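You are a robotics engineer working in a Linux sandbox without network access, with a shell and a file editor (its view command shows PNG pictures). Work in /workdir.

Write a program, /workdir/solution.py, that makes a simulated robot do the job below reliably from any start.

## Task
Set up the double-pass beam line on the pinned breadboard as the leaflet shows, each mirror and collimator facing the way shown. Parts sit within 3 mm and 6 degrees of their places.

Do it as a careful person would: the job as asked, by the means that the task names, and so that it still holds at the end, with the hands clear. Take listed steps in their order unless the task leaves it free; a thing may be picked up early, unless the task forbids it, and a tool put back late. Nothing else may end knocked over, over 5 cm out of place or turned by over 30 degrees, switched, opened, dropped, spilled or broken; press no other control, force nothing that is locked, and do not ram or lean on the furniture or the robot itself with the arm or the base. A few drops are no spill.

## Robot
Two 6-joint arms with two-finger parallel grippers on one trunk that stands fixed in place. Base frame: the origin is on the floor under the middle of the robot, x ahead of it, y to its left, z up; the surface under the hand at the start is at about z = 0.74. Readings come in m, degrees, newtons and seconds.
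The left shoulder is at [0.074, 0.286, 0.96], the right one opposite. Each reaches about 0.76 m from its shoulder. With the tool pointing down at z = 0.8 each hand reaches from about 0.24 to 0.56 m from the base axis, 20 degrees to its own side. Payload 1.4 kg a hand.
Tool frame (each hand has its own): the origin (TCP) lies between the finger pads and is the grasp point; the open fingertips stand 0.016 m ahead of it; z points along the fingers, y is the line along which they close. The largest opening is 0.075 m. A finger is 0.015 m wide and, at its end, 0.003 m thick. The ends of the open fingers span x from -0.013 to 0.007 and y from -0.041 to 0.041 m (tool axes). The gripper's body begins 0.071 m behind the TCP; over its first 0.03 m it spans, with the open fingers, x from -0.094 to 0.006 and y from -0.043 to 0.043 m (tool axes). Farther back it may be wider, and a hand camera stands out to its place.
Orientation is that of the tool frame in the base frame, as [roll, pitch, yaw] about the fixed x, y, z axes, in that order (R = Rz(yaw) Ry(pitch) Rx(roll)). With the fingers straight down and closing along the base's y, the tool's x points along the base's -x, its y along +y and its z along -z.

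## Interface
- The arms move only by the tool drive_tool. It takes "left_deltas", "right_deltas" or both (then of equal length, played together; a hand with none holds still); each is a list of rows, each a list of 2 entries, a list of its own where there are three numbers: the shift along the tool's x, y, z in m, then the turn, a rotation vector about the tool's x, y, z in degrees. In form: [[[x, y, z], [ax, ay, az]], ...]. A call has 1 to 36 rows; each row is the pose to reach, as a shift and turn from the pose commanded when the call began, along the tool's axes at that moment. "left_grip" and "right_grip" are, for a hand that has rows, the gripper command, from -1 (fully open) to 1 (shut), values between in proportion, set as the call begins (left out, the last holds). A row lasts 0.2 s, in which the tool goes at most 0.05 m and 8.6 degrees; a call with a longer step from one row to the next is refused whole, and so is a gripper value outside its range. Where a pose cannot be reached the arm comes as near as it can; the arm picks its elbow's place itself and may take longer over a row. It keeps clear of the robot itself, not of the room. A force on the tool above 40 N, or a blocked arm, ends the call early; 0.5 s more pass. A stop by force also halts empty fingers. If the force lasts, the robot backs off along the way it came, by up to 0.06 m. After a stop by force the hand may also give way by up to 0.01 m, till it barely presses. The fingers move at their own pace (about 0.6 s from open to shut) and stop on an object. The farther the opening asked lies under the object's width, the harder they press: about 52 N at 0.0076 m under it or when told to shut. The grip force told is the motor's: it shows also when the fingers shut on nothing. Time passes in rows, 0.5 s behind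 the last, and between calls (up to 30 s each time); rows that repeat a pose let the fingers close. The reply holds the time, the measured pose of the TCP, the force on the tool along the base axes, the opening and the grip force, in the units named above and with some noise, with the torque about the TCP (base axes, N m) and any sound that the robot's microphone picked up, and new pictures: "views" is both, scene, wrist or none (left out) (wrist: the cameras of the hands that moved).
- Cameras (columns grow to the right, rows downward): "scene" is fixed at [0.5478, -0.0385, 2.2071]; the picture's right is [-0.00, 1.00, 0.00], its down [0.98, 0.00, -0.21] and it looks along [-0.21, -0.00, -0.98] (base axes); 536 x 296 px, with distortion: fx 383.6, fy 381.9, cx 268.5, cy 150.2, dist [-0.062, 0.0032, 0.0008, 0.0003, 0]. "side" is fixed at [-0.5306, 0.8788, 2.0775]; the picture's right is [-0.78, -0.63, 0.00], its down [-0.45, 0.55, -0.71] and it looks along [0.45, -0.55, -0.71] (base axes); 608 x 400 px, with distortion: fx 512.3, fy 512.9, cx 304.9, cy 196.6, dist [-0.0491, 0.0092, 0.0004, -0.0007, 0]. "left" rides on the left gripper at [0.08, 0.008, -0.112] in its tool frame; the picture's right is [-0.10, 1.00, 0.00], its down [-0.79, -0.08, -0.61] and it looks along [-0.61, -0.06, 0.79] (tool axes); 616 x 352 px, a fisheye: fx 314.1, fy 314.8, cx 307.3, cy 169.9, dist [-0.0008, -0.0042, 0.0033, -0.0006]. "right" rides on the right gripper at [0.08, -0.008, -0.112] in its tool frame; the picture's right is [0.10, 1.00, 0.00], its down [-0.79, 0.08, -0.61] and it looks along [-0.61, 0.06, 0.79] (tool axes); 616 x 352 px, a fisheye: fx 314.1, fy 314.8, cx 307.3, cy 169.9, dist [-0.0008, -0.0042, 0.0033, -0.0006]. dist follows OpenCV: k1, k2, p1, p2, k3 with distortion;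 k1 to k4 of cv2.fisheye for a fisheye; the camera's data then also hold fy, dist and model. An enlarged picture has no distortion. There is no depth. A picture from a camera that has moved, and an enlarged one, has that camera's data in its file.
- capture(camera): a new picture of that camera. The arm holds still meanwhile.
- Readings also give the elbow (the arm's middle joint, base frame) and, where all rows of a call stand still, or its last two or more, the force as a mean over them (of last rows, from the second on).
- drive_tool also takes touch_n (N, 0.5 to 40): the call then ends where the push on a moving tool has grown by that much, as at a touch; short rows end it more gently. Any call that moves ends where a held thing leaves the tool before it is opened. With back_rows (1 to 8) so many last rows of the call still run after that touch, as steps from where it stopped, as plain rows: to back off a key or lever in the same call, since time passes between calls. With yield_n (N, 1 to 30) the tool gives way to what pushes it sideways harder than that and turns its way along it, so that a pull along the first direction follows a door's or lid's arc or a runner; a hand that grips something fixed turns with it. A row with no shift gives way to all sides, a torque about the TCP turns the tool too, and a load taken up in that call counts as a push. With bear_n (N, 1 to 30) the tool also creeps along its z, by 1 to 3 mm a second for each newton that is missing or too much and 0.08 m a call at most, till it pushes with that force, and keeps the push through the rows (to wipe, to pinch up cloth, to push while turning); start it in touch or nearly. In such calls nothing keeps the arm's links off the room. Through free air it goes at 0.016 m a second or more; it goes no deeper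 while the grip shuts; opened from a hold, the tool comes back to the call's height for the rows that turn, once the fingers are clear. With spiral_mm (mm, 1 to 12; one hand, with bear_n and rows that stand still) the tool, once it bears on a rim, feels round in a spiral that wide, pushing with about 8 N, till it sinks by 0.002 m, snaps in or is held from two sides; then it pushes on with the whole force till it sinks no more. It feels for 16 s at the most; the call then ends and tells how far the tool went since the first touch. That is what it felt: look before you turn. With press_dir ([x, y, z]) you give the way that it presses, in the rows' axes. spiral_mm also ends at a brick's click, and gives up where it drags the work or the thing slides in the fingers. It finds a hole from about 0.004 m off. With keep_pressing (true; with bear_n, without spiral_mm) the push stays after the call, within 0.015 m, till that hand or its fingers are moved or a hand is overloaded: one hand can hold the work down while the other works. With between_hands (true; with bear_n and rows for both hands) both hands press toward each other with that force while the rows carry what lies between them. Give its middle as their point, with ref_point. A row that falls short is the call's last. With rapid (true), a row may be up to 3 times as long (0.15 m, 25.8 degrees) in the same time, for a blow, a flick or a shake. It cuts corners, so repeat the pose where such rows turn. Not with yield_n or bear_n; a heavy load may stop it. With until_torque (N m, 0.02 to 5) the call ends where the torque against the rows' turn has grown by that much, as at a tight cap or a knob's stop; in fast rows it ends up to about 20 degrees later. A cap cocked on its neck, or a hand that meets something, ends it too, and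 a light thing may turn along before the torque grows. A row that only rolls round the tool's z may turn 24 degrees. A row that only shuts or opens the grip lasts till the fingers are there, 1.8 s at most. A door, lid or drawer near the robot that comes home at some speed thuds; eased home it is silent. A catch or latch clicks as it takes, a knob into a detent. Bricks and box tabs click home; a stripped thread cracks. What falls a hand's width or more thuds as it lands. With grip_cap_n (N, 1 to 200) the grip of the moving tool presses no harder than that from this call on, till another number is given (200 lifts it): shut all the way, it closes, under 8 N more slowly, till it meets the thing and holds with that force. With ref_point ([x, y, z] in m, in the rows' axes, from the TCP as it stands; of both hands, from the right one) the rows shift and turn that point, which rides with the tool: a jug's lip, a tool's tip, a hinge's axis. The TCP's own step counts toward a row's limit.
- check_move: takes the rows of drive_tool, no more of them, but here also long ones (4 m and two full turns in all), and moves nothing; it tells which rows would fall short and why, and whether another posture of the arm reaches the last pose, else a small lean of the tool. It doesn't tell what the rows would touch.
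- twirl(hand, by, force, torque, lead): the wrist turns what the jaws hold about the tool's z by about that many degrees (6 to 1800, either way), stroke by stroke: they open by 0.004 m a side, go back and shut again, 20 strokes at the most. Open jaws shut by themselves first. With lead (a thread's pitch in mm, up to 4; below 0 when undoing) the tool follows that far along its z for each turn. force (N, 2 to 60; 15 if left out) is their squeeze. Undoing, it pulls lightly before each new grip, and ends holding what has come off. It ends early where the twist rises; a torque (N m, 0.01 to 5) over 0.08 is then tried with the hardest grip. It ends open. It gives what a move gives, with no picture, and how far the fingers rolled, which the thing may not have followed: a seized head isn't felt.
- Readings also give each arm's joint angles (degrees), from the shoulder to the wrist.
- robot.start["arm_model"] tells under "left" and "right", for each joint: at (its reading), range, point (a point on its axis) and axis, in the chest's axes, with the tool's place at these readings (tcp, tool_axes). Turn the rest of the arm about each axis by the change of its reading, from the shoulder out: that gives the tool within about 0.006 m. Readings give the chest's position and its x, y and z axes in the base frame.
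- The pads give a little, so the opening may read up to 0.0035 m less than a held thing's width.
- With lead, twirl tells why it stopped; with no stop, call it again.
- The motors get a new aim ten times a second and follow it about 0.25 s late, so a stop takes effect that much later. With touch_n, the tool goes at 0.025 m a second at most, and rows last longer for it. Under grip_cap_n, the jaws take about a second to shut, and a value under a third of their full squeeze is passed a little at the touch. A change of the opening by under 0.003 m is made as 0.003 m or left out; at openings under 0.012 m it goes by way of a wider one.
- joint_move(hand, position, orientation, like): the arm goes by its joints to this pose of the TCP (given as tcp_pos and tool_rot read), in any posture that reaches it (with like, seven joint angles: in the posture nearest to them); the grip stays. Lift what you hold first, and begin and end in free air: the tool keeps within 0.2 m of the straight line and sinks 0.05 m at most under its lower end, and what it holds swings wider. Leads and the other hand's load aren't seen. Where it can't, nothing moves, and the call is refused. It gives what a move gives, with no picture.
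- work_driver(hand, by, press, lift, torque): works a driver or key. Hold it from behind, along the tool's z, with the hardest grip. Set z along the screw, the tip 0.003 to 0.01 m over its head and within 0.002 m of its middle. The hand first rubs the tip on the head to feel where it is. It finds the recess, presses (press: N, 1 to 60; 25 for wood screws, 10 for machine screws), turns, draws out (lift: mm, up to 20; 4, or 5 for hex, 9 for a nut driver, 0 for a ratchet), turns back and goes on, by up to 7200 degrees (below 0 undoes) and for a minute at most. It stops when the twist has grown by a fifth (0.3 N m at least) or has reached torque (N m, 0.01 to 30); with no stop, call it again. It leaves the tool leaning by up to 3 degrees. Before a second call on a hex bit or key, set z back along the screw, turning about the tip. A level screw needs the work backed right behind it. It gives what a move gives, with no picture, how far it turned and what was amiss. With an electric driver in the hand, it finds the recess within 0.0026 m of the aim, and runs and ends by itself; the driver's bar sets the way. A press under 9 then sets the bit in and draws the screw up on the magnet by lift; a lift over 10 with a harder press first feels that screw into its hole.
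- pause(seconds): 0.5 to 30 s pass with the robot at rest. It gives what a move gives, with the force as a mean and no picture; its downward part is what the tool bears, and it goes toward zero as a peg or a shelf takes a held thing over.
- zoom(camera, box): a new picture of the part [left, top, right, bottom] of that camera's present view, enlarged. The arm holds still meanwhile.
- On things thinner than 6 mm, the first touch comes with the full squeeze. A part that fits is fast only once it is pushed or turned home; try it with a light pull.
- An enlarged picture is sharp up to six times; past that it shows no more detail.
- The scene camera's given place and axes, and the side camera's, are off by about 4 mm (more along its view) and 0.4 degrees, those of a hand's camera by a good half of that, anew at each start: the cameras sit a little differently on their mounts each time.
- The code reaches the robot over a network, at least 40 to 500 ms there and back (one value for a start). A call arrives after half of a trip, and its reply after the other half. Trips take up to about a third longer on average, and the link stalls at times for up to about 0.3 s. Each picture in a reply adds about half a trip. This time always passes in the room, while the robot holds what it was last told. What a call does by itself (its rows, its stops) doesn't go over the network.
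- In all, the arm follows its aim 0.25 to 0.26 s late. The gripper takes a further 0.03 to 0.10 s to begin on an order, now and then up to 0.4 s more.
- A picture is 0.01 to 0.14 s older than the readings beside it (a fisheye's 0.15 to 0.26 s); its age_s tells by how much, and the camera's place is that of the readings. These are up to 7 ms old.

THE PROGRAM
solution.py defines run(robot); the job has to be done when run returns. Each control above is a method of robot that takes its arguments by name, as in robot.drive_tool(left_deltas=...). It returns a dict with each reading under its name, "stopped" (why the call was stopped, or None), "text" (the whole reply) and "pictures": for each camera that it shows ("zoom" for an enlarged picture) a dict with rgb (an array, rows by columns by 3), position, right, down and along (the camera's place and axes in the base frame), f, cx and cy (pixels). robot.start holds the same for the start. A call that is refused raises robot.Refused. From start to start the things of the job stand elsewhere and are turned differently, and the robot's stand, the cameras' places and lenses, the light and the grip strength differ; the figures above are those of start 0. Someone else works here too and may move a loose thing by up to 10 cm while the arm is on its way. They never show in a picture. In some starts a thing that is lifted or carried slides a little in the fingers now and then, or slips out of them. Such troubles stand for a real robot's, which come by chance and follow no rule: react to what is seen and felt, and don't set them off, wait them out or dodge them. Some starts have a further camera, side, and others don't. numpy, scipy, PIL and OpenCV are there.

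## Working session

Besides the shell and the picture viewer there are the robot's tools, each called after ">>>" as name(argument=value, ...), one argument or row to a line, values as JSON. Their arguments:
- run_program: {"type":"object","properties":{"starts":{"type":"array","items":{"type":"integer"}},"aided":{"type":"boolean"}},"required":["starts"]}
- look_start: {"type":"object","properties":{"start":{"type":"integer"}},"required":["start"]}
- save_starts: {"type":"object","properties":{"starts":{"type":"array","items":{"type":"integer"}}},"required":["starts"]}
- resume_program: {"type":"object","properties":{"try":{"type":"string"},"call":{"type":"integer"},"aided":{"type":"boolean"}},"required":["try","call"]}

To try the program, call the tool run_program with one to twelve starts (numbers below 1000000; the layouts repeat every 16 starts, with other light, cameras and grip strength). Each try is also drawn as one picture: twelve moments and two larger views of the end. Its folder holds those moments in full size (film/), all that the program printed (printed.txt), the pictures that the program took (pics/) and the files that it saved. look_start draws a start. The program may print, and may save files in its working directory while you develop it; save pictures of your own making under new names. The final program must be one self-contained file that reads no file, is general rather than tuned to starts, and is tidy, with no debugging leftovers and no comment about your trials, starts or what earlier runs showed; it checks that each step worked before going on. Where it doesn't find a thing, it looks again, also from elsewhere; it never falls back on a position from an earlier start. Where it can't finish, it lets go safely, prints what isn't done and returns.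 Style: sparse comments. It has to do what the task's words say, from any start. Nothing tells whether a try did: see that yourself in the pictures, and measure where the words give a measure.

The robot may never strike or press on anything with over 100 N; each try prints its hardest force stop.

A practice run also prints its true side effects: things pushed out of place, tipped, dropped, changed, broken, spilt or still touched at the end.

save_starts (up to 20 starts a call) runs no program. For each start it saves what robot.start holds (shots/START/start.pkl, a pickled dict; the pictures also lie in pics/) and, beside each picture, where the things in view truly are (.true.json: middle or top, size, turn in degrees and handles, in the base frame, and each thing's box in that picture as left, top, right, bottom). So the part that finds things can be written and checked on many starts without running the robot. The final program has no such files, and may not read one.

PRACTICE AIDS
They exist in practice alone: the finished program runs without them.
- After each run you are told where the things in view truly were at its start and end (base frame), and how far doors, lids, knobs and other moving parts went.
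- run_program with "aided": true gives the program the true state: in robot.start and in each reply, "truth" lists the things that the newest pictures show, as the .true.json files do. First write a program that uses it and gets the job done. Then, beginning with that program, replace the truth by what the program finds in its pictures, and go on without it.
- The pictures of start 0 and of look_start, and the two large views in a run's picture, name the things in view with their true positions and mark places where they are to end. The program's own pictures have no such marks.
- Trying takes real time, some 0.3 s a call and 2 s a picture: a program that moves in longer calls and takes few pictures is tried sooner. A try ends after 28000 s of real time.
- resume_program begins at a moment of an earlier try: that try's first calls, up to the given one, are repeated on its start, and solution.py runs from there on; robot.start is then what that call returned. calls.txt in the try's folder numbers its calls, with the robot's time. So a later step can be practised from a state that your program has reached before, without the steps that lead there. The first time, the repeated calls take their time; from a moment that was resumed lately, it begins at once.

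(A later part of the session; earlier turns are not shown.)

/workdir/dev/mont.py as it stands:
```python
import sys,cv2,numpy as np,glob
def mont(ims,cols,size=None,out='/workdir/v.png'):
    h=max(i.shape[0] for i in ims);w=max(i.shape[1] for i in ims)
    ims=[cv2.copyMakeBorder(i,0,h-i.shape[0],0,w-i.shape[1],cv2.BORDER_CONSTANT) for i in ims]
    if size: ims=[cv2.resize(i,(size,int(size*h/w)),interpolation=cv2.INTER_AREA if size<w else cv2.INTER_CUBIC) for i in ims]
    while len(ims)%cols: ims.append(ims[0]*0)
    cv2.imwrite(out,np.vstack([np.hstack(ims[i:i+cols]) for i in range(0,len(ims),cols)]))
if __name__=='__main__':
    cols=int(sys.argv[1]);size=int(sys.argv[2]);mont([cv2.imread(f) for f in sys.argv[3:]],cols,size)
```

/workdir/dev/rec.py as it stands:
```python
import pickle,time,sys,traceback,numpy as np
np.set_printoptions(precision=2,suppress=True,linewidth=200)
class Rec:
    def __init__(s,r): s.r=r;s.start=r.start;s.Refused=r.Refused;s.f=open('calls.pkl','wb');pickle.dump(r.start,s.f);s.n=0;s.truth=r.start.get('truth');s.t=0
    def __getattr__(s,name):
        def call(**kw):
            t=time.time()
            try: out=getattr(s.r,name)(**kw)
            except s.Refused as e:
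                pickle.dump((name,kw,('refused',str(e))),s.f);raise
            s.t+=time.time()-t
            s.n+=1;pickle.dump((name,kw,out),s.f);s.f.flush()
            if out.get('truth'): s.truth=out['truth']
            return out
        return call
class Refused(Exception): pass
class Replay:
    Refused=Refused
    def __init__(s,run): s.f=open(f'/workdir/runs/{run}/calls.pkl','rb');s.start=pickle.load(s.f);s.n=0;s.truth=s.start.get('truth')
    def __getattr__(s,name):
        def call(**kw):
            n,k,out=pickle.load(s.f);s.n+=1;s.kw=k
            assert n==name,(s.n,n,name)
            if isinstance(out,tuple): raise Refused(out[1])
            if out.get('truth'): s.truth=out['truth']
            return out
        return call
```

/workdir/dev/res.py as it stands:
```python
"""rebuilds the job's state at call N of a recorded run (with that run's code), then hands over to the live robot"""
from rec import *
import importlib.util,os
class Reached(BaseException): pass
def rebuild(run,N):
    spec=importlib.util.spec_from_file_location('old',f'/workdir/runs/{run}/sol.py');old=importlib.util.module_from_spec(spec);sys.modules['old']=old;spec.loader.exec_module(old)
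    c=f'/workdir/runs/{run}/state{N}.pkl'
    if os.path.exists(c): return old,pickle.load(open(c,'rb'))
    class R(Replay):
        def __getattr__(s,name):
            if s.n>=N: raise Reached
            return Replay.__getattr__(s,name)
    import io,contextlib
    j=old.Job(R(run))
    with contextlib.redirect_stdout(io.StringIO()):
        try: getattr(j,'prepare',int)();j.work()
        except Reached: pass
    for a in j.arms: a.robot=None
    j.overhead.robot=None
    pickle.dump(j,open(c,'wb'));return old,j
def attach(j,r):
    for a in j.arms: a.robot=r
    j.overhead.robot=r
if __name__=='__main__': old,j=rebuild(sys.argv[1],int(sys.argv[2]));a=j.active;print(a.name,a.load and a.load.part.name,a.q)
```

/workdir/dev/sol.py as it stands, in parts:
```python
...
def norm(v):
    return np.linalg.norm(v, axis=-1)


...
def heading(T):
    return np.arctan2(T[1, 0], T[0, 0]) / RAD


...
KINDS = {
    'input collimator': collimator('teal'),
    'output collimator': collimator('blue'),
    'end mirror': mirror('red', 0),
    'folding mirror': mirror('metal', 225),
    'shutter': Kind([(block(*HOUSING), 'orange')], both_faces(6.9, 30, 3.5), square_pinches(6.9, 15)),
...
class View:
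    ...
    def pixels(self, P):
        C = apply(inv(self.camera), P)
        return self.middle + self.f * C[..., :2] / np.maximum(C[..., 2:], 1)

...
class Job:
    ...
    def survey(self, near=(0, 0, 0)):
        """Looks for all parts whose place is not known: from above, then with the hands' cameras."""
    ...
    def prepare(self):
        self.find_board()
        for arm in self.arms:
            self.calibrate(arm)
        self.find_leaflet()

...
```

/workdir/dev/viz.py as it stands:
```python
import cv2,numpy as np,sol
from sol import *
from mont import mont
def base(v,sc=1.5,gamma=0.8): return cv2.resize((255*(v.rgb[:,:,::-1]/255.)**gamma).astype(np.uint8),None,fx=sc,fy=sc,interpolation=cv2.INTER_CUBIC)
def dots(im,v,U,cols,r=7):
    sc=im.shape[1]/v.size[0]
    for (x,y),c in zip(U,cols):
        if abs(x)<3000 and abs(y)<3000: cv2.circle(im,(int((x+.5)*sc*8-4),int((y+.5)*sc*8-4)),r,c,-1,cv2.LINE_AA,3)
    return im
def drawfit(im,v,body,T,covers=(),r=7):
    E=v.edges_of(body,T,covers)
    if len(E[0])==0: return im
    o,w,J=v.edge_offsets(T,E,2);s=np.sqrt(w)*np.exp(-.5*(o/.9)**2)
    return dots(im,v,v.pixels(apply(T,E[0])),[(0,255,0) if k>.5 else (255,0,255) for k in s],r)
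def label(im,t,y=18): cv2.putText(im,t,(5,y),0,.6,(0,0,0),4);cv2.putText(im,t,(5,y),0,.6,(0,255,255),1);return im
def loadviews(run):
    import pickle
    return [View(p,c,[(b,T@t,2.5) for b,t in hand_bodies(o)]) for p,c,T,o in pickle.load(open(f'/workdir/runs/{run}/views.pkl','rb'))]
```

View /workdir/v.png

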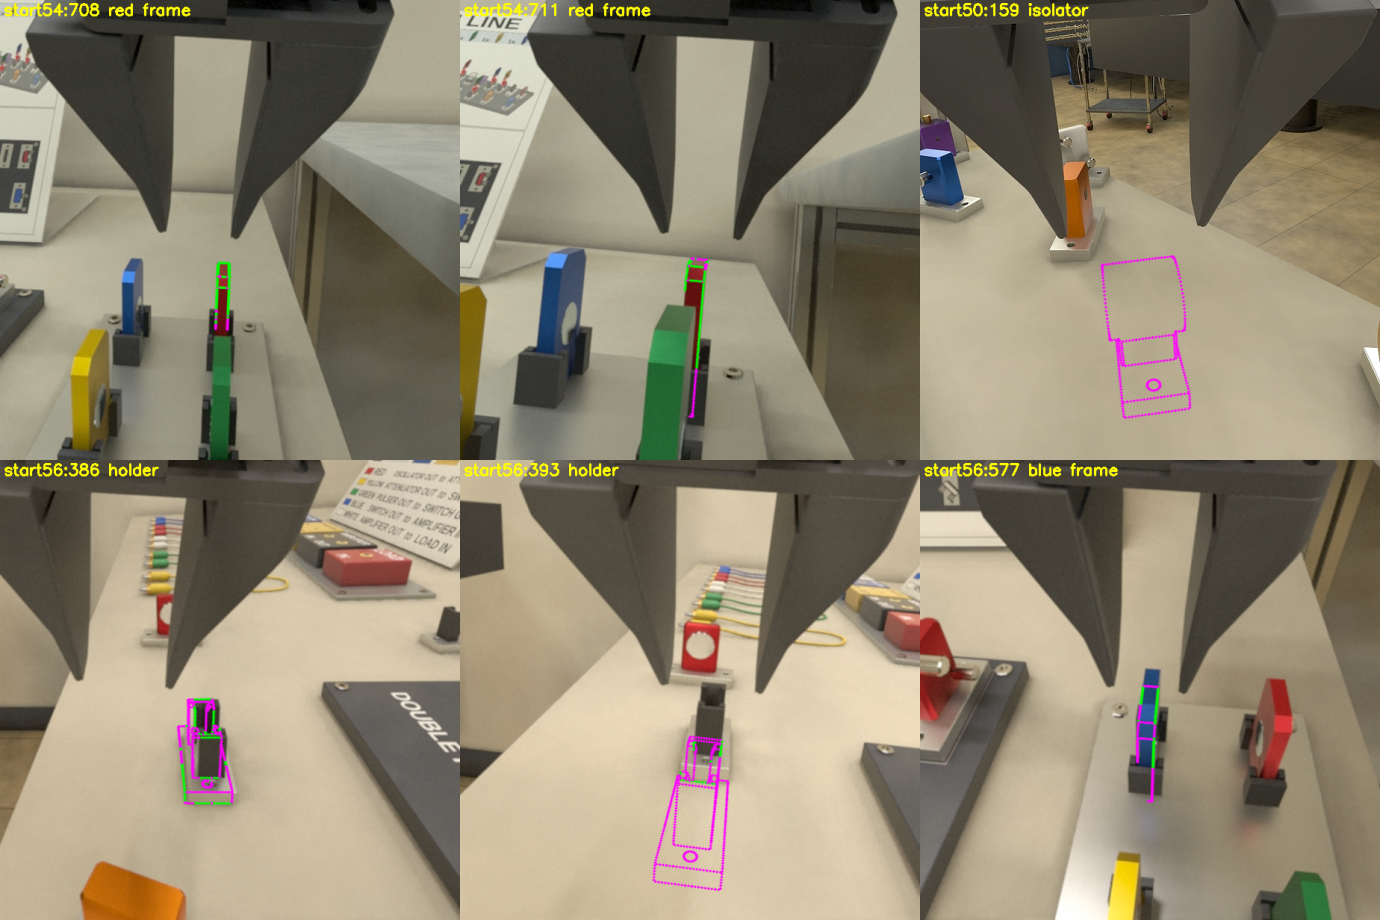

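```bash
cd /workdir/dev && export OMP_NUM_THREADS=1 OPENBLAS_NUM_THREADS=1 && cat > t32.py <<'E'
from drive import *
import sol
from mont import mont
f=sol.recognise;ims=[]
def g(view,point,stances,covers=(),span=22):
    o=f(view,point,stances,covers,span)
    if not o or o[0].score<.6:
        print(r.n,point[:2].round(),len(stances),[(s.name[:7],s.T[:3,3].round().tolist(),round(heading(s.T)),round(float(s.score),2),round(float(s.explained),2)) for s in o[:2]])
        if any(norm(point[:2]-p)<30 for p in W):
            im=base(view,2,.75)
            if o: drawfit(im,view,KINDS[o[0].name].body,o[0].T,covers,9)
            ims.append(cv2.getRectSubPix(im,(330,330),tuple(view.pixels(point)*2)))
    return o
sol.recognise=g
for run,W in(('024_start54',[(-36,255),(-214,-117)]),('024_start56',[(60,271),(28,-254)])):
    print(run);r=Replay(run);j=Job(r);j.prepare();j.survey()
mont(ims[:16],4)
E
python3 t32.py
```

```text
024_start54
76 [-42. 250.] 8 [('holder', [-34.0, 255.0, -12.0], 110, 0.44, 0.62), ('splitte', [-35.0, 253.0, -12.0], 105, 0.43, 0.55)]
81 [173. 229.] 7 [('holder', [186.0, 248.0, -12.0], 10, 0.05, 0.56)]
82 [ 42. 381.] 7 [('red fra', [42.0, 406.0, -6.0], -91, 0.14, 0.54), ('blue fr', [42.0, 406.0, -6.0], -91, 0.01, 0.54)]
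83 [ 80. 381.] 7 [('folding', [81.0, 395.0, -12.0], 96, 0.14, 0.47), ('blue fr', [84.0, 381.0, -6.0], -92, 0.01, 0.63)]
84 [173. 128.] 7 [('holder', [192.0, 116.0, -12.0], 23, 0.08, 0.55)]
85 [-208.  -18.] 7 [('shutter', [-217.0, -32.0, -12.0], 87, 0.22, 0.43), ('holder', [-217.0, -37.0, -12.0], 72, 0.18, 0.45)]
92 [173. 226.] 2 [('holder', [184.0, 247.0, -12.0], 1, 0.03, 0.57)]
93 [ -59. -238.] 2 [('holder', [-51.0, -250.0, -12.0], 85, 0.2, 0.6), ('shutter', [-51.0, -250.0, -12.0], 77, 0.03, 0.53)]
94 [173. 125.] 2 [('holder', [191.0, 119.0, -12.0], 22, 0.05, 0.53)]
95 [173.  68.] 2 [('holder', [194.0, 76.0, -12.0], 167, 0.14, 0.46), ('holder', [191.0, 77.0, -12.0], -2, 0.07, 0.45)]
96 [   0. -235.] 2 [('holder', [-10.0, -251.0, -12.0], 96, 0.09, 0.53)]
97 [  57. -241.] 2 [('holder', [38.0, -252.0, -12.0], 93, 0.14, 0.59)]
98 [ -77. -321.] 2 [('holder', [-91.0, -321.0, -12.0], 89, 0.2, 0.67), ('holder', [-71.0, -316.0, -12.0], 172, 0.2, 0.64)]
99 [-205.  -18.] 2 [('shutter', [-216.0, -31.0, -12.0], 87, 0.24, 0.51), ('holder', [-217.0, -36.0, -12.0], 67, 0.22, 0.39)]
101 [ -59. -238.] 2 [('holder', [-52.0, -251.0, -12.0], 84, 0.14, 0.58)]
102 [  54. -238.] 2 [('holder', [38.0, -251.0, -12.0], 95, 0.13, 0.61)]
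103 [ -77. -321.] 2 [('holder', [-91.0, -321.0, -12.0], 87, 0.2, 0.66), ('holder', [-71.0, -316.0, -12.0], 172, 0.18, 0.63)]
104 [   9. -232.] 2 [('holder', [33.0, -243.0, -12.0], 106, 0.12, 0.56)]
105 [173.   6.] 2 [('holder', [199.0, 0.0, -12.0], 1, 0.14, 0.5)]
106 [-229. -202.] 2 [('holder', [-215.0, -212.0, -12.0], 140, 0.26, 0.59), ('shutter', [-215.0, -213.0, -12.0], 140, 0.1, 0.5)]
108 [ -62. -238.] 2 [('holder', [-52.0, -250.0, -12.0], 83, 0.16, 0.6)]
109 [173. 110.] 2 [('holder', [203.0, 106.0, -12.0], 83, 0.14, 0.49), ('shutter', [198.0, 101.0, -12.0], 73, 0.03, 0.44)]
110 [  57. -241.] 2 [('holder', [38.0, -252.0, -12.0], 95, 0.12, 0.57)]
111 [  15. -232.] 2 [('holder', [35.0, -245.0, -12.0], 85, 0.09, 0.58)]
112 [173.  -3.] 2 [('holder', [190.0, -16.0, -12.0], 91, 0.14, 0.55), ('holder', [199.0, -2.0, -12.0], 1, 0.11, 0.5)]
113 [ -77. -321.] 2 [('holder', [-91.0, -320.0, -12.0], 84, 0.2, 0.69), ('holder', [-71.0, -312.0, -12.0], 170, 0.16, 0.62)]
116 [-42. 250.] 1 [('shutter', [-35.0, 255.0, -12.0], 110, 0.21, 0.65)]
117 [ 15. 384.] 1 [('shutter', [12.0, 407.0, -12.0], 0, 0.01, 0.51)]
118 [173. 229.] 1 []
119 [ 83. 381.] 1 [('shutter', [79.0, 391.0, -12.0], 96, 0.02, 0.48)]
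120 [-208.  -18.] 1 [('shutter', [-217.0, -33.0, -12.0], 87, 0.21, 0.39)]
122 [-45. 250.] 1 [('shutter', [-35.0, 255.0, -12.0], 110, 0.23, 0.66)]
123 [ 15. 384.] 1 [('shutter', [12.0, 407.0, -12.0], 0, 0.01, 0.5)]
124 [173. 241.] 1 []
125 [173. 143.] 1 []
126 [170. 187.] 1 []
127 [ 83. 381.] 1 [('shutter', [78.0, 391.0, -12.0], 96, 0.02, 0.47)]
128 [173.  65.] 1 [('shutter', [199.0, 59.0, -12.0], 100, 0.02, 0.45)]
130 [-42. 253.] 1 [('shutter', [-41.0, 249.0, 34.0], -70, 0.45, 0.33), ('shutter', [-35.0, 255.0, -12.0], 110, 0.24, 0.65)]
131 [173. 229.] 1 [('shutter', [183.0, 248.0, 34.0], -81, 0.24, 0.4), ('shutter', [180.0, 233.0, 34.0], -179, 0.03, 0.55)]
132 [ 42. 381.] 1 [('shutter', [21.0, 386.0, 34.0], -85, 0.26, 0.4), ('shutter', [21.0, 386.0, 34.0], 95, 0.26, 0.4)]
133 [ 80. 381.] 1 [('shutter', [67.0, 386.0, 34.0], -87, 0.23, 0.42), ('shutter', [67.0, 386.0, 34.0], 93, 0.22, 0.43)]
134 [173. 125.] 1 [('shutter', [194.0, 122.0, 34.0], -100, 0.25, 0.29), ('shutter', [182.0, 129.0, 34.0], 1, 0.06, 0.39)]
135 [-211.  -18.] 1 [('shutter', [-218.0, -32.0, 34.0], -108, 0.48, 0.48), ('shutter', [-218.0, -32.0, 34.0], 72, 0.48, 0.48)]
136 [-39. 152.] 1 [('shutter', [-38.0, 149.0, 48.0], 0, 0.47, 0.31), ('shutter', [-38.0, 149.0, 48.0], 180, 0.47, 0.31)]
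137 [-39. 104.] 1 [('shutter', [-38.0, 120.0, 48.0], 0, 0.4, 0.28), ('shutter', [-38.0, 120.0, 48.0], -180, 0.4, 0.28)]
138 [-229. -202.] 1 [('shutter', [-214.0, -204.0, 34.0], 144, 0.33, 0.44), ('shutter', [-214.0, -204.0, 34.0], -36, 0.33, 0.44)]
139 [-107.  -71.] 1 [('shutter', [-98.0, -87.0, 34.0], -180, 0.34, 0.35), ('shutter', [-77.0, -78.0, 34.0], -90, 0.29, 0.36)]
140 [101. 175.] 1 [('shutter', [99.0, 156.0, 34.0], 90, 0.29, 0.42), ('shutter', [74.0, 148.0, 1.0], -180, 0.05, 0.5)]
141 [-104.  113.] 1 [('shutter', [-130.0, 110.0, -12.0], -156, 0.09, 0.6), ('shutter', [-130.0, 110.0, -12.0], 24, 0.09, 0.6)]
142 [-134.  253.] 1 [('shutter', [-108.0, 226.0, 16.0], -1, 0.26, 0.32), ('shutter', [-105.0, 247.0, -12.0], 8, 0.15, 0.45)]
143 [-205. -101.] 1 [('shutter', [-214.0, -117.0, 34.0], -87, 0.58, 0.32), ('shutter', [-214.0, -117.0, 34.0], 93, 0.58, 0.32)]
024_start56
75 [175. 100.] 5 []
76 [193. -63.] 5 [('input c', [212.0, -75.0, -12.0], 8, 0.02, 0.62)]
77 [ 199. -117.] 5 [('holder', [231.0, -109.0, -12.0], 96, 0.15, 0.53), ('holder', [219.0, -107.0, -12.0], 13, 0.12, 0.47)]
78 [  56. -245.] 5 [('holder', [88.0, -236.0, -12.0], 40, 0.16, 0.57), ('input c', [38.0, -264.0, -12.0], -75, 0.08, 0.44)]
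79 [-211.   91.] 5 [('holder', [-229.0, 104.0, -12.0], 143, 0.21, 0.45), ('input c', [-227.0, 104.0, -12.0], -38, 0.05, 0.43)]
80 [  15. -239.] 5 [('green f', [21.0, -263.0, -6.0], -92, 0.21, 0.37), ('red fra', [21.0, -263.0, -6.0], -92, 0.21, 0.37)]
84 [ 53. 264.] 4 [('holder', [62.0, 269.0, -12.0], 98, 0.3, 0.62)]
85 [175.  94.] 4 []
86 [166. 154.] 4 []
87 [181.  26.] 4 [('holder', [213.0, 35.0, -12.0], 96, 0.17, 0.57)]
88 [190. -46.] 4 [('holder', [209.0, -32.0, -12.0], 21, 0.1, 0.54)]
89 [193. -69.] 4 [('holder', [214.0, -76.0, -12.0], 21, 0.09, 0.5)]
90 [-211.   91.] 4 [('holder', [-230.0, 98.0, -12.0], 137, 0.16, 0.64)]
91 [-137.  124.] 4 [('holder', [-127.0, 141.0, -12.0], 67, 0.19, 0.55), ('green f', [-116.0, 127.0, -6.0], -89, 0.02, 0.44)]
92 [ 205. -191.] 4 [('holder', [228.0, -198.0, -12.0], 8, 0.08, 0.52)]
97 [ -54. -337.] 1 [('holder', [-51.0, -331.0, -12.0], 90, 0.31, 0.6), ('holder', [-62.0, -315.0, -12.0], 0, 0.18, 0.51)]
98 [  24. -337.] 1 [('holder', [40.0, -333.0, -12.0], 83, 0.16, 0.64)]
99 [ -69. -248.] 1 [('holder', [-62.0, -262.0, -12.0], 2, 0.11, 0.57)]
100 [193. -63.] 1 [('holder', [213.0, -73.0, -12.0], 20, 0.06, 0.49)]
101 [  56. -245.] 1 [('holder', [88.0, -236.0, -12.0], 41, 0.16, 0.54), ('holder', [39.0, -261.0, -12.0], 108, 0.08, 0.48)]
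102 [ 202. -153.] 1 [('holder', [223.0, -139.0, -12.0], 13, 0.14, 0.48)]
104 [ -54. -337.] 1 [('holder', [-50.0, -331.0, -12.0], 90, 0.31, 0.59), ('holder', [-62.0, -315.0, -12.0], 0, 0.17, 0.51)]
105 [  21. -340.] 1 [('holder', [36.0, -333.0, -12.0], 82, 0.13, 0.59)]
106 [ -72. -251.] 1 [('holder', [-62.0, -262.0, -12.0], 0, 0.11, 0.53)]
107 [193. -69.] 1 [('holder', [213.0, -77.0, -12.0], 20, 0.07, 0.5)]
108 [  53. -245.] 1 [('holder', [39.0, -261.0, -12.0], 108, 0.07, 0.48)]
110 [ 53. 264.] 1 [('holder', [62.0, 269.0, -12.0], 98, 0.3, 0.62)]
112 [ 21. 374.] 1 [('holder', [14.0, 404.0, -12.0], 0, 0.2, 0.65)]
113 [166. 157.] 1 []
114 [178.  76.] 1 []
115 [-211.   91.] 1 [('holder', [-230.0, 98.0, -12.0], 136, 0.16, 0.61)]
116 [-140.  127.] 1 [('holder', [-132.0, 144.0, -12.0], 64, 0.14, 0.63)]
117 [-45. 329.] 1 [('holder', [-43.0, 354.0, -12.0], 82, 0.26, 0.57)]
119 [ 53. 264.] 1 [('holder', [62.0, 269.0, -12.0], 97, 0.29, 0.62)]
120 [ 15. 377.] 1 [('holder', [14.0, 404.0, -12.0], 0, 0.2, 0.64)]
121 [169. 130.] 1 []
122 [178.  53.] 1 []
124 [172. 112.] 1 [('holder', [181.0, 111.0, 16.0], -169, 0.15, 0.52), ('holder', [176.0, 109.0, 16.0], 15, 0.11, 0.59)]
125 [181.  41.] 1 [('holder', [199.0, 60.0, 1.0], 93, 0.28, 0.54), ('holder', [199.0, 60.0, 1.0], -87, 0.28, 0.54)]
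126 [193. -63.] 1 [('holder', [197.0, -49.0, 22.0], -173, 0.19, 0.59), ('holder', [203.0, -59.0, 16.0], -168, 0.19, 0.49)]
127 [  56. -245.] 1 [('holder', [28.0, -254.0, 22.0], 90, 0.58, 0.39), ('holder', [63.0, -253.0, 1.0], 171, 0.18, 0.45)]
```

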